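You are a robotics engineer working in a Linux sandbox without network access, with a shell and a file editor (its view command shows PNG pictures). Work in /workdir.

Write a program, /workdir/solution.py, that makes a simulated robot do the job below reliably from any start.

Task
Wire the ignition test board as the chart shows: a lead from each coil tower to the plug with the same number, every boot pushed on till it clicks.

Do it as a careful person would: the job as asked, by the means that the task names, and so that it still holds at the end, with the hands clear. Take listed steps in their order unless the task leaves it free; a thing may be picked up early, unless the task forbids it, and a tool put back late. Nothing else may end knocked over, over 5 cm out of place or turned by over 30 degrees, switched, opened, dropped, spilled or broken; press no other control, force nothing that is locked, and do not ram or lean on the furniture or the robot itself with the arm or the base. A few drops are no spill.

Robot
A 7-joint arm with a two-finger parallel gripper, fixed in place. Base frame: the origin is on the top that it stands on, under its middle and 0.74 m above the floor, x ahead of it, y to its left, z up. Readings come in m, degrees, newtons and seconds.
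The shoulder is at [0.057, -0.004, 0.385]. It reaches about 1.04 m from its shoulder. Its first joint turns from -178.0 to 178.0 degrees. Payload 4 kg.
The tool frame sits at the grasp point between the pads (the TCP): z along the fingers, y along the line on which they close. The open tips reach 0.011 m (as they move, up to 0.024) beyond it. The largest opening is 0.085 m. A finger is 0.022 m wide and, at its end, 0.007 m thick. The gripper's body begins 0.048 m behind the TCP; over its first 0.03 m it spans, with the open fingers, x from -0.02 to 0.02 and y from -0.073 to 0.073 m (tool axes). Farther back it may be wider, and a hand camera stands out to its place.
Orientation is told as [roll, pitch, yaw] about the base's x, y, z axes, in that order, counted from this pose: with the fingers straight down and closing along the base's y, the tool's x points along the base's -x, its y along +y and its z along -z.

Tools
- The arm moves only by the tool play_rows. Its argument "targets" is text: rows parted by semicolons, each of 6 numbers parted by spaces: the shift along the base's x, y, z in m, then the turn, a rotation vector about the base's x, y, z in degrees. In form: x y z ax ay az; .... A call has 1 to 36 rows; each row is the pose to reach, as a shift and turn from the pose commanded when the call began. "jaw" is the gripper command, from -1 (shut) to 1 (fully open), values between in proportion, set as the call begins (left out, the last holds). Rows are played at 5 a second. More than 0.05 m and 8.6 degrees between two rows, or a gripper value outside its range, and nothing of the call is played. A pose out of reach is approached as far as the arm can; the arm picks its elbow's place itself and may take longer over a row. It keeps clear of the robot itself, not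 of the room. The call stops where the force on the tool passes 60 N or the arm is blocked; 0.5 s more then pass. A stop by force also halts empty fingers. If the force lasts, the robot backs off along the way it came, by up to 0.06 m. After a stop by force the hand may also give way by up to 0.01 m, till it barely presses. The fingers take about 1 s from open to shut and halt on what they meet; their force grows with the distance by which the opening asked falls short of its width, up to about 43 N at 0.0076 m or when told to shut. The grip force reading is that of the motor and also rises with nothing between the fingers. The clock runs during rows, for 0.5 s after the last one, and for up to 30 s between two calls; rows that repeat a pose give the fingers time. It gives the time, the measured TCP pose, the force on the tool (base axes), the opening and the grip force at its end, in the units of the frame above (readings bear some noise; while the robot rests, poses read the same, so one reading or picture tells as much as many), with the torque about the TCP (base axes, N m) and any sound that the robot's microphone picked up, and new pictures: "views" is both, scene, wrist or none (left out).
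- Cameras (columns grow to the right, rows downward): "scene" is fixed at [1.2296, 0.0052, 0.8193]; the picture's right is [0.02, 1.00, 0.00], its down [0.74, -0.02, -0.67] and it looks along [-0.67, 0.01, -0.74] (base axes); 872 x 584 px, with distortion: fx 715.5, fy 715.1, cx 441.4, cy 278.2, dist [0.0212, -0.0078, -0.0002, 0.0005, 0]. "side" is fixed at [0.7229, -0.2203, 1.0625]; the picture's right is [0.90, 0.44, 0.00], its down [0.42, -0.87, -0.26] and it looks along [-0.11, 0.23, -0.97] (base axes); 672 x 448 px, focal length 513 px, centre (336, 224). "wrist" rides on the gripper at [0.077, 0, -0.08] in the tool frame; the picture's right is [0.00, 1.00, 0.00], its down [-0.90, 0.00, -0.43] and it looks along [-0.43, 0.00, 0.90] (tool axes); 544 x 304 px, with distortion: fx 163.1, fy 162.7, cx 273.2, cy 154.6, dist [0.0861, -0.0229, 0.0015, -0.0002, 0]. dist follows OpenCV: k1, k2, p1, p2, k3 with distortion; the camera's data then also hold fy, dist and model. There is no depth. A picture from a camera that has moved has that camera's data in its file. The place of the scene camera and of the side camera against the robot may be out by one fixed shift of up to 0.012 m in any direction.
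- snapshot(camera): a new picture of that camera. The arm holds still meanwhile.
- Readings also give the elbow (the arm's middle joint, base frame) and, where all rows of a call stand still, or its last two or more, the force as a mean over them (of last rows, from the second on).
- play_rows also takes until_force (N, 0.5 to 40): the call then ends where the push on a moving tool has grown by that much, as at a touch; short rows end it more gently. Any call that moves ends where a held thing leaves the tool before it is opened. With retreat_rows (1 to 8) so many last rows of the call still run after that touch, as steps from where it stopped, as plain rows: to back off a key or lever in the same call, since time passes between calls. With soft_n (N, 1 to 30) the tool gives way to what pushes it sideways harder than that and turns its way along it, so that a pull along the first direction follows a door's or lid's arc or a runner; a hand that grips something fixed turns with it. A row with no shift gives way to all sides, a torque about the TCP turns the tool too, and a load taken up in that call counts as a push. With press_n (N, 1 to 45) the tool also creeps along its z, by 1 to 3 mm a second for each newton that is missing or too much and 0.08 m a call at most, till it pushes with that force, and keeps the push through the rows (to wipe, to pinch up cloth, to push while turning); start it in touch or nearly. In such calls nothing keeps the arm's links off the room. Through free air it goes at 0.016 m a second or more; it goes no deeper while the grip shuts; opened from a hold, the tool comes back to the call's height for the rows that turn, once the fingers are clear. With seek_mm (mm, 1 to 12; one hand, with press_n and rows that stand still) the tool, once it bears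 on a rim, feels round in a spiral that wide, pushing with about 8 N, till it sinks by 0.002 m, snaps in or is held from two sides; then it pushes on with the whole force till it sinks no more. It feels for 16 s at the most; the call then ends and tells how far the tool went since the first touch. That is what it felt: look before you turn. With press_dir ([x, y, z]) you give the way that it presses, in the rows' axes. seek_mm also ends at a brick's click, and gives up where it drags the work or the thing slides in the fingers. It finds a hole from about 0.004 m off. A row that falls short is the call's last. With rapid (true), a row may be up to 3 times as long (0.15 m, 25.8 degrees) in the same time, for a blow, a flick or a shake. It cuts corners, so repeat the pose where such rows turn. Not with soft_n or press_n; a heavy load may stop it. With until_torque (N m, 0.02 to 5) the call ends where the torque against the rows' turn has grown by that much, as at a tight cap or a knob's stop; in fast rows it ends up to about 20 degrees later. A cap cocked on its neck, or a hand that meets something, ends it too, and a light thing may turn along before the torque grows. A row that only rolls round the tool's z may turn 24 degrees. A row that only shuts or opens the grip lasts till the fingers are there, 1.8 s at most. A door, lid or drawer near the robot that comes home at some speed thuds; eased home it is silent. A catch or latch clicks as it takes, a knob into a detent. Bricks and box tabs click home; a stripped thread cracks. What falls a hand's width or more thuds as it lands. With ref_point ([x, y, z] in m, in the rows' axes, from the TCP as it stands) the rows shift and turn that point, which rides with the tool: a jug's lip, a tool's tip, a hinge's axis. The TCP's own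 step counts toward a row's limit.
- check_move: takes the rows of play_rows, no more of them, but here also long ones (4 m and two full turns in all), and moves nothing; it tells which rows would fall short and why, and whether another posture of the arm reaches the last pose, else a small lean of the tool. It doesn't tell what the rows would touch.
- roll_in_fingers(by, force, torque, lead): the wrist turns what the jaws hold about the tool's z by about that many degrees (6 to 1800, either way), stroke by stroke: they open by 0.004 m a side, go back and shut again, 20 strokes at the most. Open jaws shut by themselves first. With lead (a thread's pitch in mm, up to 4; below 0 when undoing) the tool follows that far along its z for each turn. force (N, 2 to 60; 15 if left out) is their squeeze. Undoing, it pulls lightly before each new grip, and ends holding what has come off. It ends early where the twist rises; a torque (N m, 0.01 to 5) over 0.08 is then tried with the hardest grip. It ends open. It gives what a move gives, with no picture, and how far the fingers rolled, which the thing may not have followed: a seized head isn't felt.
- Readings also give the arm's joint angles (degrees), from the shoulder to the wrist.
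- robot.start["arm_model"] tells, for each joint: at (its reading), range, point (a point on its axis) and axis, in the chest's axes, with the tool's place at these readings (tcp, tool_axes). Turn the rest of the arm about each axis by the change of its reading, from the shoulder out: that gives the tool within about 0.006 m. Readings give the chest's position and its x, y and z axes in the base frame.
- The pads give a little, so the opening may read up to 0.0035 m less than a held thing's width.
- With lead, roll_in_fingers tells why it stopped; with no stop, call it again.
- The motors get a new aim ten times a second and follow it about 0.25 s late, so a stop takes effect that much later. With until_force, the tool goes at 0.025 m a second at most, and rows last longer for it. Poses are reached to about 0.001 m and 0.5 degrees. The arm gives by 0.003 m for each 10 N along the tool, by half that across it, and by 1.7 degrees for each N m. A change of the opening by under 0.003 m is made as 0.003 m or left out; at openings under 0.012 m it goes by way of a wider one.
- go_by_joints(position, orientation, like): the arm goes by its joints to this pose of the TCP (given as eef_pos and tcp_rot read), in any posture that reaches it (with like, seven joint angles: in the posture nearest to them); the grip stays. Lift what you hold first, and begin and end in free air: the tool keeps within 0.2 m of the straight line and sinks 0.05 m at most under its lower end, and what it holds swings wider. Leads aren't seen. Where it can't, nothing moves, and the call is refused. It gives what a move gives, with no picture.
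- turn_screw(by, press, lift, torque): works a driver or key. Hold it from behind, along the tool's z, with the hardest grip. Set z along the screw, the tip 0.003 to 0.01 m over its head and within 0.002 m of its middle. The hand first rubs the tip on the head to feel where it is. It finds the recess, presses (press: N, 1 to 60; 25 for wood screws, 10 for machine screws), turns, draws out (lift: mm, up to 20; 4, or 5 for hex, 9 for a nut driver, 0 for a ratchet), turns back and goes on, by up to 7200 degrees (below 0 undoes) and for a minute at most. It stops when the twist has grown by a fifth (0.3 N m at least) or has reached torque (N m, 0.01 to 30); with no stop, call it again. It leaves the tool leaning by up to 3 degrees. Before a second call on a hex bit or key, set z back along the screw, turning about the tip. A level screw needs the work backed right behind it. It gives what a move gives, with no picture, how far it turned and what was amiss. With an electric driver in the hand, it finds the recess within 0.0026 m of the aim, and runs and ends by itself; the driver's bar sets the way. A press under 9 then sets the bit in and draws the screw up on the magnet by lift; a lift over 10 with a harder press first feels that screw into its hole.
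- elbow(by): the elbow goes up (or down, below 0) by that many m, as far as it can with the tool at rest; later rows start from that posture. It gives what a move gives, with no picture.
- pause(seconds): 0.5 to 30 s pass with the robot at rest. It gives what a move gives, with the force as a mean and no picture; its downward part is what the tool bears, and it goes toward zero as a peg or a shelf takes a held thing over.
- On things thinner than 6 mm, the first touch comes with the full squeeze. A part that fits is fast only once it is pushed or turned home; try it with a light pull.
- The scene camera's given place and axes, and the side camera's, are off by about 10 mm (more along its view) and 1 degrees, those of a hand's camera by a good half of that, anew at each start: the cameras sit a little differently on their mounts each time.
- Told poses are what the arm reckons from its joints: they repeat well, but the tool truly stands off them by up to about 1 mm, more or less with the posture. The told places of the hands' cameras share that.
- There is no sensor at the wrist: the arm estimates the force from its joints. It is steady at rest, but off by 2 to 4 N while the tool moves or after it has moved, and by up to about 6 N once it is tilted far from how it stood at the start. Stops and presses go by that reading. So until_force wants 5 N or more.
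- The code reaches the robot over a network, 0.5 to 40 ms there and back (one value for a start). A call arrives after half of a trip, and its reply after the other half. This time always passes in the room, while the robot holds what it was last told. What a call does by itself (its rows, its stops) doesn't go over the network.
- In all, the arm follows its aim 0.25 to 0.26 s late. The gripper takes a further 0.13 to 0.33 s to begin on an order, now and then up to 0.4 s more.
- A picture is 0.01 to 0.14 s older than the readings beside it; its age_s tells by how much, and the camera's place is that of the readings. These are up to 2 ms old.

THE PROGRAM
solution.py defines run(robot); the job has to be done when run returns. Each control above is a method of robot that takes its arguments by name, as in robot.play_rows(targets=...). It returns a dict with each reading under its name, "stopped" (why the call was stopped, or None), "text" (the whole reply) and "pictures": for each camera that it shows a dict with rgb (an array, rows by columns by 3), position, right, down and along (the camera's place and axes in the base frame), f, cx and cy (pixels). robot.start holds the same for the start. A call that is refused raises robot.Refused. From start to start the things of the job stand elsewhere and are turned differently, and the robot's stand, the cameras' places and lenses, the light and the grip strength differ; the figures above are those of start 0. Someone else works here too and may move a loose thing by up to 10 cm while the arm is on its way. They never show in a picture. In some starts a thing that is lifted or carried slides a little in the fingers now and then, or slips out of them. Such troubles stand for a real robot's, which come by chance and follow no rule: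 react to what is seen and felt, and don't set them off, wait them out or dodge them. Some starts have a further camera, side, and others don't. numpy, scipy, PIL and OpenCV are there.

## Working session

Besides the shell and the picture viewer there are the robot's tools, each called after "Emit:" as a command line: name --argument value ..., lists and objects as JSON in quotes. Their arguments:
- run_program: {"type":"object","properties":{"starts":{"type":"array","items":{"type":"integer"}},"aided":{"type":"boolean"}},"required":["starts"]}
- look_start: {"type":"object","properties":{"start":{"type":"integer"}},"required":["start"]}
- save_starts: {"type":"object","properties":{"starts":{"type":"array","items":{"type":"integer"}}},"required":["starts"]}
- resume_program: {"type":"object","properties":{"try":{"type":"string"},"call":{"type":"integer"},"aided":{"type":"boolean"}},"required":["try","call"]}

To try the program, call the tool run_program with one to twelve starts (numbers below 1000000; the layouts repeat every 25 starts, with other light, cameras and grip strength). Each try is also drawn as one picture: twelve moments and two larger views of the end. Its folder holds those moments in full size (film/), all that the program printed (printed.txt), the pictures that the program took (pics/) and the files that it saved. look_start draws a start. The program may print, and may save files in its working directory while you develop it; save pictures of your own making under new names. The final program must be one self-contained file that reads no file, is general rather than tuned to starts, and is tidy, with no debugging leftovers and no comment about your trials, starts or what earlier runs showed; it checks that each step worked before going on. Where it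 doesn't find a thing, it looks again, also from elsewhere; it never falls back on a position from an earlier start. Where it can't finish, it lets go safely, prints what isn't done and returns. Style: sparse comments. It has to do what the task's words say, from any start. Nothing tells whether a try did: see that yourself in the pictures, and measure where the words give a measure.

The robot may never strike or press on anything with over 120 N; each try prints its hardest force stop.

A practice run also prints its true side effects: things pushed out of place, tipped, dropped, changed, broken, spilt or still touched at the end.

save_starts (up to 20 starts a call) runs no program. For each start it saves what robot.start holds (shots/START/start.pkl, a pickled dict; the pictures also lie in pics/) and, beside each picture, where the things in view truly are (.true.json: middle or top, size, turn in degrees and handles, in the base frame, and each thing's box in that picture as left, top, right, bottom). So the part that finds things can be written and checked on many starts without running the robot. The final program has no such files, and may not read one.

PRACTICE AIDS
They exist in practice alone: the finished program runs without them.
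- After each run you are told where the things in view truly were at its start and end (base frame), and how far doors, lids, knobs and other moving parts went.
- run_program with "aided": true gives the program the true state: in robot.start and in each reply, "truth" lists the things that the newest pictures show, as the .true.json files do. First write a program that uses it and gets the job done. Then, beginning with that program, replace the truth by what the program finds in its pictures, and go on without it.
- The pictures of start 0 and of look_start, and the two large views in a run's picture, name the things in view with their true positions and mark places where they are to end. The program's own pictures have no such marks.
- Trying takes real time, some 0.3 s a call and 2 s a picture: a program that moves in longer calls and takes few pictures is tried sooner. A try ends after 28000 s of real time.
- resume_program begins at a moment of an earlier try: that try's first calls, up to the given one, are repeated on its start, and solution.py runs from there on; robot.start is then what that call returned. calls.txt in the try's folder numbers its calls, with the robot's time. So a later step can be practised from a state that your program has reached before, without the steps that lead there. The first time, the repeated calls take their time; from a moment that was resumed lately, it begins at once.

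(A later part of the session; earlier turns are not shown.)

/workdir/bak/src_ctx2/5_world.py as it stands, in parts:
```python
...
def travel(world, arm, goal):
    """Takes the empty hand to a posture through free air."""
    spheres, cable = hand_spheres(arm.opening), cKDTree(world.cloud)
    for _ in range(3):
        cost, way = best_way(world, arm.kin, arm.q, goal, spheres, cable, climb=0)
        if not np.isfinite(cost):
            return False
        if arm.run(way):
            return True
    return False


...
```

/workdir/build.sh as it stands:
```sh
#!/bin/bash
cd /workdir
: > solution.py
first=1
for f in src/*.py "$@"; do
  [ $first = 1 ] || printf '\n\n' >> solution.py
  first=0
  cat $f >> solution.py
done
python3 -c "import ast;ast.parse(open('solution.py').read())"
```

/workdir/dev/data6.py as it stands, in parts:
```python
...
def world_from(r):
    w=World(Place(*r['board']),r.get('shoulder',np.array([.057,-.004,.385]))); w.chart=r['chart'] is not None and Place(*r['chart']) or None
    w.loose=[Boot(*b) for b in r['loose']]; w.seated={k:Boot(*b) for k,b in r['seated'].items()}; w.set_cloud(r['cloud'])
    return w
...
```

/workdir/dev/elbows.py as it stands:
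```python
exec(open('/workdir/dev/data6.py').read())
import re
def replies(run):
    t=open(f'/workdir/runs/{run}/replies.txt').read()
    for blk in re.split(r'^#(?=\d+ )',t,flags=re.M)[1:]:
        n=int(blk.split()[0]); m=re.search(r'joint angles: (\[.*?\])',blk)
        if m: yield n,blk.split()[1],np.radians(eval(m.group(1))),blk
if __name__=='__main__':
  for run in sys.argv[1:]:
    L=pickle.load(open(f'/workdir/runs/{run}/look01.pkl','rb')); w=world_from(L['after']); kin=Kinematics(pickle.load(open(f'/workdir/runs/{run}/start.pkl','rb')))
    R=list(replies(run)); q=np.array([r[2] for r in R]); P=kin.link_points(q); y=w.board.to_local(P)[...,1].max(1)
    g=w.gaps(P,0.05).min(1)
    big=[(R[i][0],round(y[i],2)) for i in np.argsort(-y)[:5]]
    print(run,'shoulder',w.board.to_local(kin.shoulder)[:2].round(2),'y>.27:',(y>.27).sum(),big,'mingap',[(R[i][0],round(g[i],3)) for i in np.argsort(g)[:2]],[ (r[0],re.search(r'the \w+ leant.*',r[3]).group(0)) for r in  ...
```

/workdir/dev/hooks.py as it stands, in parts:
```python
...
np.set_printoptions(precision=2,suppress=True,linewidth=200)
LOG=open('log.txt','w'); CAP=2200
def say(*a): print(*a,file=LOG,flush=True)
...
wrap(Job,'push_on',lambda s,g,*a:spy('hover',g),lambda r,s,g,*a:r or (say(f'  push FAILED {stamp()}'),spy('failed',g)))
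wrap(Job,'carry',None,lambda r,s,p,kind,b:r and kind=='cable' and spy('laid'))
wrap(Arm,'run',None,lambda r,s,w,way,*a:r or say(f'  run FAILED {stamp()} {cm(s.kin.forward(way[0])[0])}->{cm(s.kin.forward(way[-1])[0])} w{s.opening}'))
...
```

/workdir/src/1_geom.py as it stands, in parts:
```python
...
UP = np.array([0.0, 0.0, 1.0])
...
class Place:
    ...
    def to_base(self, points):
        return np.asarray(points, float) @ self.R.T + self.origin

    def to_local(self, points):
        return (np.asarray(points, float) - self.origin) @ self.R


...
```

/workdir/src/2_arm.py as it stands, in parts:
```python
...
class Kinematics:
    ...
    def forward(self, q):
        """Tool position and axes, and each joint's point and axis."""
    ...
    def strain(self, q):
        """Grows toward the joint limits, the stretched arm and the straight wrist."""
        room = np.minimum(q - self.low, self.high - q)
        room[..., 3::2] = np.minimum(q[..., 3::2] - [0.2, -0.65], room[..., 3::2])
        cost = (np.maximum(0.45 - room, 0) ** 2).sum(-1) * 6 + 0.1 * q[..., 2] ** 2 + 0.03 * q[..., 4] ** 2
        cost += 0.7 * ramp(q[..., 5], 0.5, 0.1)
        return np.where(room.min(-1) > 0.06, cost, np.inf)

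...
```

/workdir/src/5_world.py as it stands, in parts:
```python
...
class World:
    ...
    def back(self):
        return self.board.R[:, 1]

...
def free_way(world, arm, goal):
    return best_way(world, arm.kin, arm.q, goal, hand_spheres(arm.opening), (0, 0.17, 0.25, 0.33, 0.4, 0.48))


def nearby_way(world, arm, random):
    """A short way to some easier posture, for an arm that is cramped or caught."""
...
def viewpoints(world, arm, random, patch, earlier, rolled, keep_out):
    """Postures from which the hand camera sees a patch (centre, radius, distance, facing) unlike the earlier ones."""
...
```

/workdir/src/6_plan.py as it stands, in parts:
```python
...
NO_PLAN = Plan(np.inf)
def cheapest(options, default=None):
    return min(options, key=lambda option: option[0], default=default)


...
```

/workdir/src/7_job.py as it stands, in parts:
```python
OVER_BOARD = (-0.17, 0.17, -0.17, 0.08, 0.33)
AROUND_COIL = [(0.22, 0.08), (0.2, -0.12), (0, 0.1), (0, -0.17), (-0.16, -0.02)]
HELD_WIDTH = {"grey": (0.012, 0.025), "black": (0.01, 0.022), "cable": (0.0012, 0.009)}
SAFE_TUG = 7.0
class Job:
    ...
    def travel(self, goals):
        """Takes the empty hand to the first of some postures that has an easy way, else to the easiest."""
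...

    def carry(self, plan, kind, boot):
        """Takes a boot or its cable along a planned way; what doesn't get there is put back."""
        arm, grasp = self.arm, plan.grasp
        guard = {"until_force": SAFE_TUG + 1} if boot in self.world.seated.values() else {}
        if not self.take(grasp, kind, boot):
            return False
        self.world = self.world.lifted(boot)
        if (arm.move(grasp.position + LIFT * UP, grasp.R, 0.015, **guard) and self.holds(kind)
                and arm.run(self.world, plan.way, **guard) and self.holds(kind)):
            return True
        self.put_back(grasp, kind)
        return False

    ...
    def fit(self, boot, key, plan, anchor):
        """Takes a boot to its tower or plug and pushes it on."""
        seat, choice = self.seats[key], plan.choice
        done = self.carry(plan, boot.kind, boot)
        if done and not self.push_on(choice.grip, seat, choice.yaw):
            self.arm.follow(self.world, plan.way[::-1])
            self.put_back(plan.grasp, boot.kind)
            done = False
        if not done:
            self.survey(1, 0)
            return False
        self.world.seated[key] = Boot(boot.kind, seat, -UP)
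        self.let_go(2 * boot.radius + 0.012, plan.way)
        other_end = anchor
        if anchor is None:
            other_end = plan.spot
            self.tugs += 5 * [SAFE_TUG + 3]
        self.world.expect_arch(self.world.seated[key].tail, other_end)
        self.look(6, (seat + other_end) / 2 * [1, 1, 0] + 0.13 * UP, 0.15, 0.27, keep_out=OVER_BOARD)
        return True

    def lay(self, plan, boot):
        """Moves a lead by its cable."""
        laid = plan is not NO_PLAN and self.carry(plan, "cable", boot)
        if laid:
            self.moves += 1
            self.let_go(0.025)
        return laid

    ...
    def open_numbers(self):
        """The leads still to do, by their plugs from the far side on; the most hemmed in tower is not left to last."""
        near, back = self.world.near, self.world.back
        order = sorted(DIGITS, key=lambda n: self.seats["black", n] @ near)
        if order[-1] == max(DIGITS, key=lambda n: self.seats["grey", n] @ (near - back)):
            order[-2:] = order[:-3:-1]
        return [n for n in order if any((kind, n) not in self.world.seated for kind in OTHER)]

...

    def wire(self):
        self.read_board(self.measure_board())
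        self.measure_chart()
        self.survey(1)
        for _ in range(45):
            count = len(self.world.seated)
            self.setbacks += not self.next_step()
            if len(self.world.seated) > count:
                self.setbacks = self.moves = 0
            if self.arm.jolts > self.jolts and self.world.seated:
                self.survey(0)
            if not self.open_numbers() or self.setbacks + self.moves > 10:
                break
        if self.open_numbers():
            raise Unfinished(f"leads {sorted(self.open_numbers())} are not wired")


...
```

```bash
cd /workdir && for r in 60 62 82 91 94; do echo "== $r"; grep -n -B4 -A9 "! #" runs/032_start$r/log.txt | grep -v "spy #" | cut -d- -f2- | cut -c1-150 | sed 's/F changed by as much as was asked; the c[a-z]*/Fchg/; s/  */ /g' | head -24; done
```

```text
== 60
 way cost 16.0 [-7 7 14]->[8 15 33] #721 t1505
 way cost 17.1 [-7 7 14]->[10 18 37] #721 t1505
 way cost 21.1 [-7 7 14]->[13 7 35] #721 t1505
 way cost 24.2 [-7 7 14]->[4 6 35] #721 t1505
1 0 -2] 0.0328
 run FAILED #723 t1522 [-7 7 14]->[8 15 33] w0.0332
 GET FREE #723 t1522 True [-7 7 14]
 freed #726 t1537 [13 11 26]
 L30 #739 t1593 n6: b[16 16 3]11S
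 L31 #753 t1612 n6: b[16 16 4]9S
FINISH black 3 #753 t1612 sb0 mv0
 L32 #766 t1640 n4: b[16 16 4]11S
 plan_fitting b[16 16 4] 2.2 at [16 15 5] (1.7) h-81 dip35 mid[10 1 37]
 L33 #796 t1707 n6: 
== 62
 L1 #51 t81 n6: b[37 -1 1]11 b[19 2 1]10P g[43 -1 1]8 g[26 2 1]8P
START 1 #51 t81 sb0 mv0
 L2 #59 t92 n4: b[19 2 1]11P b[37 -1 1]11 g[26 2 1]8P g[43 -1 1]8
 plan_fitting g[26 2 1] 1.2 at [26 1 2] (0.7) h-116 dip52 s-11 spot[28 -4 0] fl0.0
12 32] [0 1 0] 0.0328
 run FAILED #79 t149 [-2 -7 20]->[22 -12 32] w0.0328
 GET FREE #79 t149 True [-2 -7 21]
 freed #82 t166 [18 -3 26]
11 32] [ 0 1 -5] 0.0328
 L3 #104 t234 n6: b[22 -6 3]10S b[37 -1 1]11 g[43 -1 1]8
 L4 #118 t253 n6: b[22 -6 3]10S b[37 -1 1]11 g[43 -1 1]8
FINISH black 1 #118 t253 sb0 mv0
 L5 #128 t268 n4: b[37 -1 1]11 b[22 -6 3]11S g[43 -1 1]8
 plan_fitting b[22 -6 3] 0.4 at [21 -6 5] (0.3) h-56 dip45 mid[6 -9 17]
 L6 #165 t336 n6: b[37 -1 1]11 g[43 -1 1]8
START 2 #165 t336 sb0 mv0
 L7 #177 t357 n4: b[37 -1 1]11 g[43 -1 1]8
 plan_fitting g[43 -1 1] 1.9 at [43 -2 3] (1.2) h135 dip45 s29 spot[27 0 0] fl0.0
== 82
 L19 #491 t1020 n6: b[29 8 1]11P g[20 6 1]8P
START 3 #491 t1020 sb0 mv1
 L20 #504 t1042 n4: b[29 8 1]11P g[20 6 1]7P
 plan_fitting g[20 6 1] 3.1 at [20 5 3] (2.0) h134 dip45 s41 spot[22 10 0] fl0.0
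42: ! #528 play uf7 row 9: Fchg [11 15 30] [4 0 0] 0.0331
 run FAILED #529 t1116 [-9 9 17]->[4 16 31] w0.0331
 GET FREE #529 t1116 True [-9 9 17]
5 9 24] [ 1 2 -1] 0.0331
 freed #532 t1128 [-5 9 24]
1] 0.0851
 L21 #556 t1199 n6: 
 L22 #571 t1224 n6: b[15 9 2]10
FINISH black 3 #571 t1224 sb0 mv0
 L23 #586 t1256 n4: b[15 9 2]11
 plan_fitting b[15 9 2] 1.2 at [15 9 4] (0.7) h-81 dip35 mid[15 3 32]
 L24 #621 t1331 n6: 
END #621 t1331 real 1430 cpu 151 joints 68 b1 b2 b3 b4 g1 g2 g3 g4
== 91
 L12 #275 t567 n6: b[9 -16 4]8S
FINISH black 2 #275 t567 sb0 mv0
 L13 #284 t581 n4: b[9 -16 4]10S
 plan_fitting b[9 -16 4] 5.3 at [10 -16 6] (1.8) h-32 dip25 mid[4 -14 37]
1 -14 8] [-1 2 2] 0.0187
 push FAILED #298 t616
 put_back #301 t623 w0.0187 at [10 -16 13]
 L14 #326 t674 n6: 
 L15 #338 t690 n6: b[9 -16 4]9S
FINISH black 2 #338 t690 sb1 mv0
 L16 #348 t706 n4: b[9 -16 4]10S
 plan_fitting b[9 -16 4] 0.4 at [9 -16 6] (0.3) h-56 dip35 mid[5 -20 22]
 L17 #379 t767 n6: 
START 4 #379 t767 sb0 mv0
-
 L27 #607 t1292 n6: b[33 4 1]11P g[24 3 1]8P
START 3 #607 t1292 sb0 mv1
 L28 #618 t1311 n4: b[33 3 1]11P g[24 3 1]7P
 plan_fitting g[24 3 1] 4.6 at [24 2 3] (3.5) h147 dip45 s53 spot[17 17 0] fl0.0
1] 0.0325
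 run FAILED #646 t1382 [-7 5 17]->[3 14 25] w0.0328
 GET FREE #646 t1382 True [-7 6 17]
2] 0.0325
 freed #649 t1397 [5 8 26]
== 94
 L24 #617 t1230 n6: b[-40 -15 1]11P g[-41 -7 1]8P
START 1 #617 t1230 sb1 mv1
 L25 #625 t1246 n4: b[-40 -15 1]11P g[-41 -7 1]9P
 plan_fitting g[-41 -7 1] 7.9 at [-40 -8 3] (4.7) h21 dip45 s114 spot[-20 9 0] fl0.0
3 -1 1] 0.0331
 GET FREE #650 t1304 True [9 5 13]
 freed #655 t1322 [-15 8 24]
 L26 #679 t1400 n6: b[-4 9 4]9S
FINISH black 1 #679 t1400 sb0 mv0
 L27 #689 t1419 n4: b[-4 9 4]11S
 plan_fitting b[-4 9 4] 7.9 at [-4 9 6] (4.9) h-134 dip52 mid[-16 -1 17]
 L28 #721 t1491 n6: 
END #721 t1491 real 1576 cpu 180 joints 89 b1 b2 b3 b4 g1 g2 g3 g4
```

```bash
cd /workdir && python3 - <<'E'
def rep(p,*pairs):
    s=open(p).read()
    for a,b in pairs:
        assert s.count(a)==1,(p,a,s.count(a))
        s=s.replace(a,b)
    open(p,'w').write(s)
rep('src/7_job.py',
('OVER_BOARD = (-0.17, 0.17, -0.17, 0.08, 0.33)\n','OVER_BOARD = (-0.17, 0.17, -0.17, 0.08, 0.33)\nNEAR_BOARD = (-0.27, 0.27, -0.27, 0.18, 0.4)\n'),
('''    def carry(self, plan, kind, boot):
        """Takes a boot or its cable along a planned way; what doesn't get there is put back."""
        arm, grasp = self.arm, plan.grasp
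        guard = {"until_force": SAFE_TUG + 1} if boot in self.world.seated.values() else {}
''','''    def carry(self, plan, kind, boot, tug):
        """Takes a boot or its cable along a planned way; what doesn't get there, or tugs too hard, is put back."""
        arm, grasp = self.arm, plan.grasp
        guard = {"until_force": tug} if tug else {}
'''),
('''        done = self.carry(plan, boot.kind, boot)
''','''        done = self.carry(plan, boot.kind, boot, None if anchor is None else 2 * SAFE_TUG)
'''),
('''        laid = plan is not NO_PLAN and self.carry(plan, "cable", boot)
''','''        tug = SAFE_TUG + 1 if boot in self.world.seated.values() else None
        laid = plan is not NO_PLAN and self.carry(plan, "cable", boot, tug)
'''),
('''    def wire(self):
''','''    def withdraw(self):
        """Takes the hand well clear of the board."""
        patch = self.world.board.to_base([0, -0.05, 0.13]), 0.1, 0.4, UP
        self.tugs = [SAFE_TUG]
        self.travel(itertools.islice(viewpoints(self.world, self.arm, self.random, patch, [], 0, NEAR_BOARD), 0, 32, 4))

    def wire(self):
'''),
('''                break
        if self.open_numbers():
''','''                break
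        self.withdraw()
        if self.open_numbers():
'''))
rep('dev/hooks.py',("lambda r,s,p,kind,b:r and","lambda r,s,p,kind,*a:r and"),("CAP=2200","CAP=3200"))
E
awk 'length>120{print FILENAME": "FNR": "length}' src/*.py
cat > dev/withdraw.py <<'E'
exec(open('/workdir/dev/elbows.py').read().split("if __name__")[0])
class A: pass
for run in sys.argv[1:]:
    kin=Kinematics(pickle.load(open(f'/workdir/runs/{run}/start.pkl','rb')))
    L=pickle.load(open(sorted(glob.glob(f'/workdir/runs/{run}/look*.pkl'))[-1],'rb')); w=world_from(L['after'])
    arm=A(); arm.kin=kin; arm.q=L['q']; arm.position,arm.R=kin.forward(arm.q)[:2]; arm.opening=.085
    patch=w.board.to_base([0,-0.05,0.13]),0.1,0.4,UP
    best=(np.inf,None); n=0
    for g in itertools.islice(viewpoints(w,arm,np.random.default_rng(0),patch,[],0,NEAR_BOARD),0,32,4):
        best=cheapest([best,free_way(w,arm,g)]); n+=1
        if best[0]<1.5: break
    print(run,n,'%.2f'%best[0],w.board.to_local(arm.position).round(2),best[1] is not None and w.board.to_local(kin.forward(best[1][-1])[0]).round(2))
E
python3 dev/withdraw.py $(cd runs; ls -d 031_* 032_*)
```

```text
031_start25 1 0.25 [0.04 0.13 0.29] [ 0.02 -0.01  0.45]
031_start26 1 0.26 [ 0.19 -0.15  0.29] [ 0.02 -0.13  0.46]
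031_start27 1 0.23 [0.08 0.09 0.35] [0.07 0.16 0.42]
031_start32 1 0.15 [-0.06 -0.01  0.4 ] [ 0.04 -0.1   0.42]
031_start33 1 0.18 [0.02 0.11 0.33] [-0.01 -0.02  0.43]
031_start35 1 0.14 [-0.06  0.05  0.36] [ 0.01 -0.05  0.42]
031_start37 1 0.29 [ 0.19 -0.13  0.29] [ 0.07 -0.03  0.47]
031_start52 1 0.14 [-0.08  0.03  0.37] [ 0.04 -0.01  0.43]
031_start56 1 0.16 [-0.11 -0.01  0.37] [ 0.02 -0.    0.43]
031_start57 1 0.08 [ 0.12 -0.34  0.21] [ 0.08 -0.33  0.23]
031_start66 1 0.47 [ 0.23 -0.05  0.18] [ 0.1  -0.06  0.42]
031_start69 1 0.30 [0.15 0.14 0.35] [0.05 0.07 0.43]
032_start51 1 0.26 [ 0.17 -0.13  0.35] [-0.04 -0.07  0.44]
032_start58 1 0.54 [-0.15  0.07  0.14] [-0.04 -0.07  0.44]
032_start60 1 0.49 [-0.1  -0.09  0.36] [-0.02 -0.07  0.42]
032_start62 1 0.43 [ 0.23 -0.09  0.18] [ 0.31 -0.11  0.24]
032_start77 1 0.32 [ 0.14 -0.23  0.17] [ 0.04 -0.1   0.42]
032_start81 1 0.27 [ 0.22 -0.15  0.27] [ 0.15 -0.13  0.46]
032_start82 1 0.11 [-0.   -0.12  0.36] [-0.04 -0.07  0.44]
032_start83 1 0.27 [0.01 0.12 0.26] [ 0.01 -0.05  0.42]
032_start85 1 0.14 [ 0.16 -0.04  0.35] [ 0.07 -0.04  0.44]
032_start87 8 inf [ 0.12 -0.23  0.2 ] False
032_start91 1 0.32 [0.16 0.1  0.3 ] [ 0.13 -0.01  0.41]
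032_start94 1 0.43 [-0.23 -0.02  0.28] [-0.19 -0.02  0.44]
```

```bash
cd /workdir && cat > /tmp/t.py <<'E'
exec(open('/workdir/dev/elbows.py').read().split("if __name__")[0])
class A: pass
run='032_start87'
kin=Kinematics(pickle.load(open(f'/workdir/runs/{run}/start.pkl','rb')))
L=pickle.load(open(sorted(glob.glob(f'/workdir/runs/{run}/look*.pkl'))[-1],'rb')); w=world_from(L['after'])
arm=A(); arm.kin=kin; arm.q=L['q']; arm.position,arm.R=kin.forward(arm.q)[:2]; arm.opening=.085
print(np.degrees(arm.q).round(), kin.strain(arm.q), np.degrees(kin.low).round(),np.degrees(kin.high).round())
patch=w.board.to_base([0,-0.05,0.13]),0.1,0.4,UP
for g in itertools.islice(viewpoints(w,arm,np.random.default_rng(0),patch,[],0,NEAR_BOARD),0,32,4):
    print(np.degrees(g).round(),free_way(w,arm,g)[0])
for seed in range(4):
    way=nearby_way(w,arm,np.random.default_rng(seed)); print(np.degrees(way[-1]).round())
E
python3 /tmp/t.py; grep -c "GET FREE" runs/032_*/log.txt | tr '\n' ' '
```

```text
[ 27.  62. -11.  83.  64.  88. 176.] inf [-175. -126. -175.    2. -175. -117. -175.] [175. 126. 175. 145. 175. 117. 175.]
[ 55.  48. -16. 127.  59.  79. 148.] inf
[ 62.  37.  -0. 115.  47.  72. 145.] inf
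[-31.  22.  -0.  71. -13.  76. -32.] inf
[ 37.  30. -23. 110.  40.  97. 162.] inf
[ 41.  19. -35. 131.  49.  89. 146.] inf
[ -7.  -8.  -0. 111.  10.  51. -11.] inf
[ 46.  55.  -0.  67.  26. 102. 159.] inf
[ 52.  42. -18.  99.  53.  98. 164.] inf
[ 13.  63. -22.  78.  55.  99. 157.]
[ 36.  66.   1.  73.  41.  96. 164.]
[ 27.  60. -20.  91.  58.  85. 152.]
[ 33.  63.  -5.  73.  41.  85. 159.]
runs/032_start51/log.txt:0 runs/032_start58/log.txt:1 runs/032_start60/log.txt:1 runs/032_start62/log.txt:1 runs/032_start77/log.txt:0 runs/032_start81/log.txt:0 runs/032_start82/log.txt:1 runs/032_start83/log.txt:0 runs/032_start85/log.txt:0 runs/032_start87/log.txt:0 runs/032_start91/log.txt:1 runs/032_start94/log.txt:1 
```

```bash
cd /workdir && python3 - <<'E'
p='src/7_job.py'; s=open(p).read()
a='''        self.travel(itertools.islice(viewpoints(self.world, self.arm, self.random, patch, [], 0, NEAR_BOARD), 0, 32, 4))
'''
b='''        for _ in range(3):
            goals = viewpoints(self.world, self.arm, self.random, patch, [], 0, NEAR_BOARD)
            if self.travel(itertools.islice(goals, 0, 16, 4)):
                break
'''
assert a in s
open(p,'w').write(s.replace(a,b))
E
./build.sh dev/hooks.py && cp -r src bak/src_033
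```

```text
(no output)
```

Emit:
run_program --starts '[108,110,112,116,126,127,131,132,103,114,119,115]'

```text
start 108: the program ran to its end; ended at 1663 s after 778 calls; force stops 0; side effects: none; picture: runs/033_start108/film.png
truly, at the start (base frame, m): ignition lead middle [0.739, -0.354, 0.005]; long plug boot middle [0.661, -0.483, 0.009], turned 137.0 degrees; short coil boot middle [0.626, -0.432, 0.011], turned 137.0 degrees; ignition lead middle [0.679, -0.229, 0.005]; long plug boot middle [0.618, -0.367, 0.009], turned 145.0 degrees; short coil boot middle [0.577, -0.322, 0.011], turned 145.0 degrees; ignition lead middle [0.321, 0.107, 0.005]; long plug boot middle [0.219, -0.004, 0.009], turned 126.0 degrees; short coil boot middle [0.195, 0.052, 0.011], turned 126.0 degrees; ignition lead middle [0.272, 0.216, 0.005]; long plug boot middle [0.175, 0.1, 0.009], turned 128.0 degrees; short coil boot middle [0.148, 0.156, 0.011], turned 129.0 degrees
truly, at the end (base frame, m): ignition lead middle [0.455, -0.125, 0.212]; long plug boot middle [0.479, -0.038, 0.084], turned 2.0 degrees; short coil boot middle [0.421, -0.187, 0.084], turned 26.0 degrees; ignition lead middle [0.425, -0.049, 0.222]; long plug boot middle [0.429, 0.012, 0.084], turned -43.0 degrees; short coil boot middle [0.419, -0.104, 0.084], turned -21.0 degrees; ignition lead middle [0.466, -0.081, 0.098]; long plug boot middle [0.577, -0.136, 0.084], turned 51.0 degrees; short coil boot middle [0.378, -0.145, 0.084], turned -114.0 degrees; ignition lead middle [0.482, -0.102, 0.222]; long plug boot middle [0.528, -0.087, 0.084], turned 150.0 degrees; short coil boot middle [0.461, -0.147, 0.084], turned -129.0 degrees; wiring chart middle [0.315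, -0.356, 0.133], turned 151.0 degrees
All four leads are on and have clicked.

start 110: the program ran to its end; ended at 1660 s after 726 calls; force stops 0; side effects: none; picture: runs/033_start110/film.png
truly, at the start (base frame, m): ignition lead middle [0.719, -0.448, 0.005]; long plug boot middle [0.692, -0.595, 0.009], turned 161.0 degrees; short coil boot middle [0.64, -0.563, 0.011], turned 161.0 degrees; ignition lead middle [0.757, -0.239, 0.005]; long plug boot middle [0.693, -0.371, 0.009], turned 150.0 degrees; short coil boot middle [0.648, -0.329, 0.011], turned 150.0 degrees; ignition lead middle [0.455, 0.086, 0.005]; long plug boot middle [0.344, -0.016, 0.009], turned 121.0 degrees; short coil boot middle [0.325, 0.042, 0.011], turned 121.0 degrees; ignition lead middle [0.394, 0.252, 0.004]; long plug boot middle [0.303, 0.131, 0.009], turned 132.0 degrees; short coil boot middle [0.273, 0.185, 0.011], turned 132.0 degrees
truly, at the end (base frame, m): ignition lead middle [0.482, -0.18, 0.21]; long plug boot middle [0.549, -0.108, 0.084], turned 42.0 degrees; short coil boot middle [0.491, -0.258, 0.085], turned 30.0 degrees; ignition lead middle [0.508, -0.139, 0.214]; long plug boot middle [0.5, -0.059, 0.084], turned -13.0 degrees; short coil boot middle [0.489, -0.175, 0.084], turned -24.0 degrees; ignition lead middle [0.541, -0.215, 0.197]; long plug boot middle [0.648, -0.207, 0.084], turned 51.0 degrees; short coil boot middle [0.449, -0.216, 0.084], turned -58.0 degrees; ignition lead middle [0.545, -0.198, 0.217]; long plug boot middle [0.599, -0.158, 0.084], turned -18.0 degrees; short coil boot middle [0.532, -0.218, 0.084], turned -36.0 degrees; wiring chart middle [0.404, -0.423, 0.133], turned 137.0 degrees
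All four leads are on and have clicked.

start 112: the program ran to its end; ended at 1234 s after 544 calls; force stops 0; side effects: none; picture: runs/033_start112/film.png
truly, at the start (base frame, m): ignition lead middle [0.779, -0.401, 0.01]; long plug boot middle [0.78, -0.538, 0.013], turned 13.0 degrees; short coil boot middle [0.752, -0.534, 0.011], turned -19.0 degrees; ignition lead middle [0.749, -0.375, 0.009]; long plug boot middle [0.616, -0.443, 0.01], turned 105.0 degrees; short coil boot middle [0.611, -0.385, 0.012], turned 107.0 degrees; ignition lead middle [0.392, 0.047, 0.005]; long plug boot middle [0.339, -0.095, 0.009], turned 148.0 degrees; short coil boot middle [0.295, -0.052, 0.011], turned 148.0 degrees; ignition lead middle [0.297, 0.189, 0.005]; long plug boot middle [0.239, 0.05, 0.009], turned 146.0 degrees; short coil boot middle [0.197, 0.095, 0.011], turned 146.0 degrees; wiring chart middle [0.236, -0.297, 0.133], turned 125.0 degrees
truly, at the end (base frame, m): ignition lead middle [0.479, -0.134, 0.22]; long plug boot middle [0.5, -0.059, 0.084], turned -31.0 degrees; short coil boot middle [0.489, -0.175, 0.084], turned -41.0 degrees; ignition lead middle [0.512, -0.162, 0.14]; long plug boot middle [0.549, -0.109, 0.084], turned 106.0 degrees; short coil boot middle [0.491, -0.258, 0.084], turned 7.0 degrees; ignition lead middle [0.546, -0.2, 0.201]; long plug boot middle [0.648, -0.207, 0.084], turned -7.0 degrees; short coil boot middle [0.449, -0.216, 0.084], turned -72.0 degrees; ignition lead middle [0.54, -0.189, 0.215]; long plug boot middle [0.599, -0.158, 0.084], turned -18.0 degrees; short coil boot middle [0.532, -0.218, 0.084], turned -25.0 degrees
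All four leads are on and have clicked.

start 116: the program ran to its end; ended at 1627 s after 751 calls; force stops 0; side effects: none; picture: runs/033_start116/film.png
truly, at the start (base frame, m): ignition lead middle [0.822, -0.431, 0.005]; long plug boot middle [0.752, -0.565, 0.009], turned 141.0 degrees; short coil boot middle [0.714, -0.517, 0.011], turned 141.0 degrees; ignition lead middle [0.701, -0.303, 0.005]; long plug boot middle [0.644, -0.431, 0.009], turned 159.0 degrees; short coil boot middle [0.592, -0.397, 0.011], turned 159.0 degrees; ignition lead middle [0.512, 0.086, 0.005]; long plug boot middle [0.389, -0.003, 0.009], turned 114.0 degrees; short coil boot middle [0.377, 0.058, 0.011], turned 114.0 degrees; ignition lead middle [0.227, 0.12, 0.005]; long plug boot middle [0.221, -0.031, 0.009], turned 166.0 degrees; short coil boot middle [0.166, -0.003, 0.011], turned 166.0 degrees; wiring chart middle [0.36, -0.459, 0.133], turned 145.0 degrees
truly, at the end (base frame, m): ignition lead middle [0.488, -0.166, 0.183]; long plug boot middle [0.55, -0.109, 0.084], turned 113.0 degrees; short coil boot middle [0.491, -0.258, 0.084], turned -6.0 degrees; ignition lead middle [0.443, -0.1, 0.179]; long plug boot middle [0.5, -0.059, 0.084], turned 162.0 degrees; short coil boot middle [0.489, -0.175, 0.084], turned -18.0 degrees; ignition lead middle [0.54, -0.176, 0.196]; long plug boot middle [0.648, -0.207, 0.084], turned -20.0 degrees; short coil boot middle [0.449, -0.216, 0.084], turned -89.0 degrees; ignition lead middle [0.583, -0.201, 0.221]; long plug boot middle [0.599, -0.158, 0.084], turned 150.0 degrees; short coil boot middle [0.532, -0.218, 0.084], turned 5.0 degrees
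All four leads are on and have clicked.

start 126: the program ran to its end; ended at 1621 s after 742 calls; force stops 0; side effects: none; picture: runs/033_start126/film.png
truly, at the start (base frame, m): ignition lead middle [0.808, -0.329, 0.005]; long plug boot middle [0.742, -0.464, 0.009], turned 143.0 degrees; short coil boot middle [0.707, -0.42, 0.011], turned 144.0 degrees; ignition lead middle [0.781, -0.294, 0.01]; long plug boot middle [0.636, -0.341, 0.01], turned 99.0 degrees; short coil boot middle [0.644, -0.265, 0.011], turned 89.0 degrees; ignition lead middle [0.336, 0.089, 0.007]; long plug boot middle [0.235, -0.027, 0.009], turned 129.0 degrees; short coil boot middle [0.22, 0.024, 0.012], turned 133.0 degrees; ignition lead middle [0.284, 0.143, 0.007]; long plug boot middle [0.156, 0.06, 0.009], turned 112.0 degrees; short coil boot middle [0.15, 0.121, 0.011], turned 112.0 degrees
truly, at the end (base frame, m): ignition lead middle [0.406, -0.059, 0.217]; long plug boot middle [0.429, 0.012, 0.084], turned 23.0 degrees; short coil boot middle [0.419, -0.105, 0.084], turned -15.0 degrees; ignition lead middle [0.469, -0.119, 0.213]; long plug boot middle [0.479, -0.038, 0.084], turned 18.0 degrees; short coil boot middle [0.421, -0.187, 0.084], turned 14.0 degrees; ignition lead middle [0.456, -0.111, 0.185]; long plug boot middle [0.577, -0.136, 0.084], turned 60.0 degrees; short coil boot middle [0.378, -0.145, 0.084], turned -100.0 degrees; ignition lead middle [0.462, -0.113, 0.216]; long plug boot middle [0.528, -0.087, 0.084], turned 5.0 degrees; short coil boot middle [0.461, -0.147, 0.084], turned -127.0 degrees; wiring chart middle [0.268, -0.316, 0.133], turned 137.0 degrees
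All four leads are on and have clicked.

start 127: the program ran to its end; ended at 2753 s after 1277 calls; force stops 0; side effects: none; picture: runs/033_start127/film.png
truly, at the start (base frame, m): ignition lead middle [0.884, -0.269, 0.005]; long plug boot middle [0.795, -0.39, 0.009], turned 132.0 degrees; short coil boot middle [0.765, -0.337, 0.011], turned 132.0 degrees; ignition lead middle [0.746, -0.153, 0.005]; long plug boot middle [0.707, -0.296, 0.009], turned 157.0 degrees; short coil boot middle [0.657, -0.26, 0.011], turned 157.0 degrees; ignition lead middle [0.421, 0.092, 0.005]; long plug boot middle [0.327, -0.026, 0.009], turned 130.0 degrees; short coil boot middle [0.299, 0.028, 0.011], turned 130.0 degrees; ignition lead middle [0.23, 0.069, 0.005]; long plug boot middle [0.21, -0.08, 0.009], turned 161.0 degrees; short coil boot middle [0.158, -0.048, 0.011], turned 161.0 degrees
truly, at the end (base frame, m): ignition lead middle [0.426, -0.11, 0.205]; long plug boot middle [0.465, -0.024, 0.084], turned 28.0 degrees; short coil boot middle [0.454, -0.14, 0.084], turned 30.0 degrees; ignition lead middle [0.462, -0.14, 0.207]; long plug boot middle [0.514, -0.073, 0.084], turned 56.0 degrees; short coil boot middle [0.456, -0.223, 0.084], turned 24.0 degrees; ignition lead middle [0.497, -0.144, 0.159]; long plug boot middle [0.613, -0.172, 0.084], turned -30.0 degrees; short coil boot middle [0.414, -0.18, 0.084], turned -84.0 degrees; ignition lead middle [0.527, -0.204, 0.163]; long plug boot middle [0.564, -0.123, 0.085], turned 124.0 degrees; short coil boot middle [0.496, -0.182, 0.084], turned 149.0 degrees
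All four leads are on and have clicked.

start 131: the program ran to its end; ended at 1275 s after 569 calls; force stops 0; side effects: none; picture: runs/033_start131/film.png
truly, at the start (base frame, m): ignition lead middle [0.699, -0.418, 0.005]; long plug boot middle [0.614, -0.543, 0.009], turned 134.0 degrees; short coil boot middle [0.582, -0.491, 0.011], turned 134.0 degrees; ignition lead middle [0.8, -0.265, 0.005]; long plug boot middle [0.707, -0.384, 0.01], turned 130.0 degrees; short coil boot middle [0.679, -0.33, 0.011], turned 131.0 degrees; ignition lead middle [0.466, 0.092, 0.005]; long plug boot middle [0.391, -0.039, 0.009], turned 139.0 degrees; short coil boot middle [0.355, 0.01, 0.011], turned 139.0 degrees; ignition lead middle [0.282, 0.118, 0.005]; long plug boot middle [0.195, -0.005, 0.009], turned 133.0 degrees; short coil boot middle [0.164, 0.047, 0.011], turned 133.0 degrees; wiring chart middle [0.329, -0.314, 0.133], turned 132.0 degrees
truly, at the end (base frame, m): ignition lead middle [0.508, -0.198, 0.217]; long plug boot middle [0.55, -0.109, 0.084], turned -24.0 degrees; short coil boot middle [0.491, -0.258, 0.084], turned -4.0 degrees; ignition lead middle [0.478, -0.127, 0.216]; long plug boot middle [0.5, -0.059, 0.084], turned 41.0 degrees; short coil boot middle [0.489, -0.176, 0.084], turned -25.0 degrees; ignition lead middle [0.543, -0.216, 0.212]; long plug boot middle [0.648, -0.207, 0.084], turned -51.0 degrees; short coil boot middle [0.449, -0.216, 0.084], turned -78.0 degrees; ignition lead middle [0.539, -0.193, 0.215]; long plug boot middle [0.599, -0.158, 0.084], turned 5.0 degrees; short coil boot middle [0.532, -0.218, 0.084], turned -39.0 degrees
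All four leads are on and have clicked.

start 132: the program ran to its end; ended at 1488 s after 638 calls; force stops 0; side effects: none; picture: runs/033_start132/film.png
truly, at the start (base frame, m): ignition lead middle [0.742, -0.45, 0.005]; long plug boot middle [0.679, -0.587, 0.009], turned 144.0 degrees; short coil boot middle [0.639, -0.541, 0.011], turned 144.0 degrees; ignition lead middle [0.7, -0.319, 0.005]; long plug boot middle [0.612, -0.441, 0.009], turned 133.0 degrees; short coil boot middle [0.581, -0.388, 0.011], turned 133.0 degrees; ignition lead middle [0.393, 0.03, 0.005]; long plug boot middle [0.323, -0.107, 0.009], turned 142.0 degrees; short coil boot middle [0.288, -0.055, 0.011], turned 142.0 degrees; ignition lead middle [0.39, 0.174, 0.005]; long plug boot middle [0.275, 0.082, 0.009], turned 116.0 degrees; short coil boot middle [0.262, 0.124, 0.011], turned 123.0 degrees; wiring chart middle [0.258, -0.342, 0.133], turned 128.0 degrees
truly, at the end (base frame, m): ignition lead middle [0.522, -0.188, 0.218]; long plug boot middle [0.549, -0.108, 0.084], turned -51.0 degrees; short coil boot middle [0.492, -0.258, 0.084], turned -4.0 degrees; ignition lead middle [0.481, -0.134, 0.217]; long plug boot middle [0.5, -0.059, 0.084], turned 40.0 degrees; short coil boot middle [0.489, -0.176, 0.084], turned -18.0 degrees; ignition lead middle [0.539, -0.213, 0.197]; long plug boot middle [0.648, -0.207, 0.084], turned 35.0 degrees; short coil boot middle [0.449, -0.216, 0.084], turned -44.0 degrees; ignition lead middle [0.572, -0.201, 0.216]; long plug boot middle [0.599, -0.158, 0.084], turned -6.0 degrees; short coil boot middle [0.532, -0.218, 0.085], turned 27.0 degrees
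All four leads are on and have clicked.

start 103: the program ran to its end; ended at 1460 s after 649 calls; force stops 0; side effects: none; picture: runs/033_start103/film.png
truly, at the start (base frame, m): ignition lead middle [0.29, -0.216, 0.007]; long plug boot middle [0.155, -0.152, 0.009], turned 54.0 degrees; short coil boot middle [0.191, -0.122, 0.011], turned 58.0 degrees; ignition lead middle [0.371, -0.181, 0.007]; long plug boot middle [0.265, -0.075, 0.009], turned 35.0 degrees; short coil boot middle [0.321, -0.052, 0.011], turned 33.0 degrees; ignition lead middle [0.723, 0.142, 0.005]; long plug boot middle [0.597, 0.224, 0.009], turned 45.0 degrees; short coil boot middle [0.648, 0.257, 0.011], turned 45.0 degrees; ignition lead middle [0.776, 0.351, 0.005]; long plug boot middle [0.671, 0.46, 0.009], turned 33.0 degrees; short coil boot middle [0.729, 0.481, 0.011], turned 33.0 degrees
truly, at the end (base frame, m): ignition lead middle [0.517, 0.135, 0.215]; long plug boot middle [0.578, 0.137, 0.084], turned 53.0 degrees; short coil boot middle [0.461, 0.147, 0.084], turned 27.0 degrees; ignition lead middle [0.45, 0.101, 0.198]; long plug boot middle [0.528, 0.087, 0.084], turned -172.0 degrees; short coil boot middle [0.379, 0.145, 0.084], turned -167.0 degrees; ignition lead middle [0.432, 0.085, 0.215]; long plug boot middle [0.479, 0.038, 0.084], turned -27.0 degrees; short coil boot middle [0.419, 0.105, 0.084], turned 23.0 degrees; ignition lead middle [0.431, 0.086, 0.213]; long plug boot middle [0.429, -0.011, 0.084], turned 6.0 degrees; short coil boot middle [0.421, 0.187, 0.084], turned -28.0 degrees; wiring chart middle [0.269, 0.283, 0.133], turned 48.0 degrees
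All four leads are on and have clicked.

start 114: the program ran to its end; ended at 1759 s after 802 calls; force stops 0; side effects: none; picture: runs/033_start114/film.png
truly, at the start (base frame, m): ignition lead middle [0.379, -0.219, 0.007]; long plug boot middle [0.241, -0.161, 0.009], turned 57.0 degrees; short coil boot middle [0.269, -0.146, 0.012], turned 67.0 degrees; ignition lead middle [0.412, -0.15, 0.007]; long plug boot middle [0.317, -0.035, 0.009], turned 28.0 degrees; short coil boot middle [0.365, -0.021, 0.011], turned 31.0 degrees; ignition lead middle [0.875, 0.165, 0.004]; long plug boot middle [0.73, 0.207, 0.009], turned 63.0 degrees; short coil boot middle [0.764, 0.243, 0.011], turned 67.0 degrees; ignition lead middle [0.804, 0.302, 0.005]; long plug boot middle [0.671, 0.373, 0.009], turned 50.0 degrees; short coil boot middle [0.72, 0.411, 0.011], turned 50.0 degrees
truly, at the end (base frame, m): ignition lead middle [0.526, 0.109, 0.209]; long plug boot middle [0.599, 0.087, 0.084], turned 34.0 degrees; short coil boot middle [0.449, 0.145, 0.084], turned 5.0 degrees; ignition lead middle [0.586, 0.123, 0.211]; long plug boot middle [0.648, 0.136, 0.084], turned 47.0 degrees; short coil boot middle [0.532, 0.147, 0.084], turned 0.0 degrees; ignition lead middle [0.515, 0.091, 0.216]; long plug boot middle [0.55, 0.038, 0.084], turned -31.0 degrees; short coil boot middle [0.489, 0.105, 0.084], turned 42.0 degrees; ignition lead middle [0.488, 0.091, 0.211]; long plug boot middle [0.5, -0.012, 0.084], turned -28.0 degrees; short coil boot middle [0.491, 0.187, 0.084], turned -14.0 degrees; wiring chart middle [0.299, 0.228, 0.133], turned 42.0 degrees
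All four leads are on and have clicked.

start 119: the program ran to its end; ended at 1368 s after 632 calls; force stops 0; side effects: none; picture: runs/033_start119/film.png
truly, at the start (base frame, m): ignition lead middle [0.384, -0.329, 0.004]; long plug boot middle [0.28, -0.219, 0.009], turned 32.0 degrees; short coil boot middle [0.338, -0.199, 0.011], turned 32.0 degrees; ignition lead middle [0.395, -0.07, 0.005]; long plug boot middle [0.259, -0.02, 0.009], turned 67.0 degrees; short coil boot middle [0.295, 0.03, 0.011], turned 67.0 degrees; ignition lead middle [0.714, 0.212, 0.005]; long plug boot middle [0.602, 0.32, 0.009], turned 13.0 degrees; short coil boot middle [0.664, 0.32, 0.011], turned 12.0 degrees; ignition lead middle [0.873, 0.322, 0.005]; long plug boot middle [0.734, 0.379, 0.009], turned 56.0 degrees; short coil boot middle [0.778, 0.421, 0.011], turned 56.0 degrees
truly, at the end (base frame, m): ignition lead middle [0.523, 0.097, 0.202]; long plug boot middle [0.599, 0.087, 0.084], turned -72.0 degrees; short coil boot middle [0.449, 0.145, 0.084], turned -36.0 degrees; ignition lead middle [0.59, 0.119, 0.211]; long plug boot middle [0.648, 0.137, 0.084], turned 41.0 degrees; short coil boot middle [0.532, 0.147, 0.084], turned 12.0 degrees; ignition lead middle [0.51, 0.091, 0.208]; long plug boot middle [0.55, 0.038, 0.084], turned -36.0 degrees; short coil boot middle [0.488, 0.105, 0.085], turned 7.0 degrees; ignition lead middle [0.489, 0.097, 0.213]; long plug boot middle [0.5, -0.011, 0.084], turned -40.0 degrees; short coil boot middle [0.491, 0.188, 0.084], turned -12.0 degrees; wiring chart middle [0.305, 0.255, 0.133], turned 43.0 degrees
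All four leads are on and have clicked.

start 115: the program ran to its end; ended at 1512 s after 684 calls; force stops 0; side effects: none; picture: runs/033_start115/film.png
truly, at the start (base frame, m): ignition lead middle [0.405, -0.266, 0.006]; long plug boot middle [0.262, -0.216, 0.009], turned 60.0 degrees; short coil boot middle [0.299, -0.185, 0.012], turned 65.0 degrees; ignition lead middle [0.452, -0.228, 0.005]; long plug boot middle [0.368, -0.107, 0.009], turned 25.0 degrees; short coil boot middle [0.401, -0.102, 0.011], turned 32.0 degrees; ignition lead middle [0.738, 0.217, 0.005]; long plug boot middle [0.637, 0.331, 0.009], turned 26.0 degrees; short coil boot middle [0.697, 0.345, 0.011], turned 26.0 degrees; ignition lead middle [0.722, 0.376, 0.005]; long plug boot middle [0.571, 0.403, 0.009], turned 48.0 degrees; short coil boot middle [0.621, 0.437, 0.011], turned 47.0 degrees; wiring chart middle [0.288, 0.271, 0.133], turned 55.0 degrees
truly, at the end (base frame, m): ignition lead middle [0.552, 0.14, 0.207]; long plug boot middle [0.599, 0.087, 0.084], turned 137.0 degrees; short coil boot middle [0.449, 0.145, 0.084], turned 40.0 degrees; ignition lead middle [0.612, 0.153, 0.206]; long plug boot middle [0.648, 0.137, 0.084], turned -88.0 degrees; short coil boot middle [0.532, 0.147, 0.084], turned -118.0 degrees; ignition lead middle [0.526, 0.085, 0.219]; long plug boot middle [0.549, 0.038, 0.084], turned 19.0 degrees; short coil boot middle [0.489, 0.105, 0.084], turned 41.0 degrees; ignition lead middle [0.517, 0.094, 0.205]; long plug boot middle [0.5, -0.012, 0.084], turned -41.0 degrees; short coil boot middle [0.491, 0.187, 0.084], turned -3.0 degrees; wiring chart middle [0.288, 0.271, 0.133], turned 55.0 degrees
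All four leads are on and have clicked.
```

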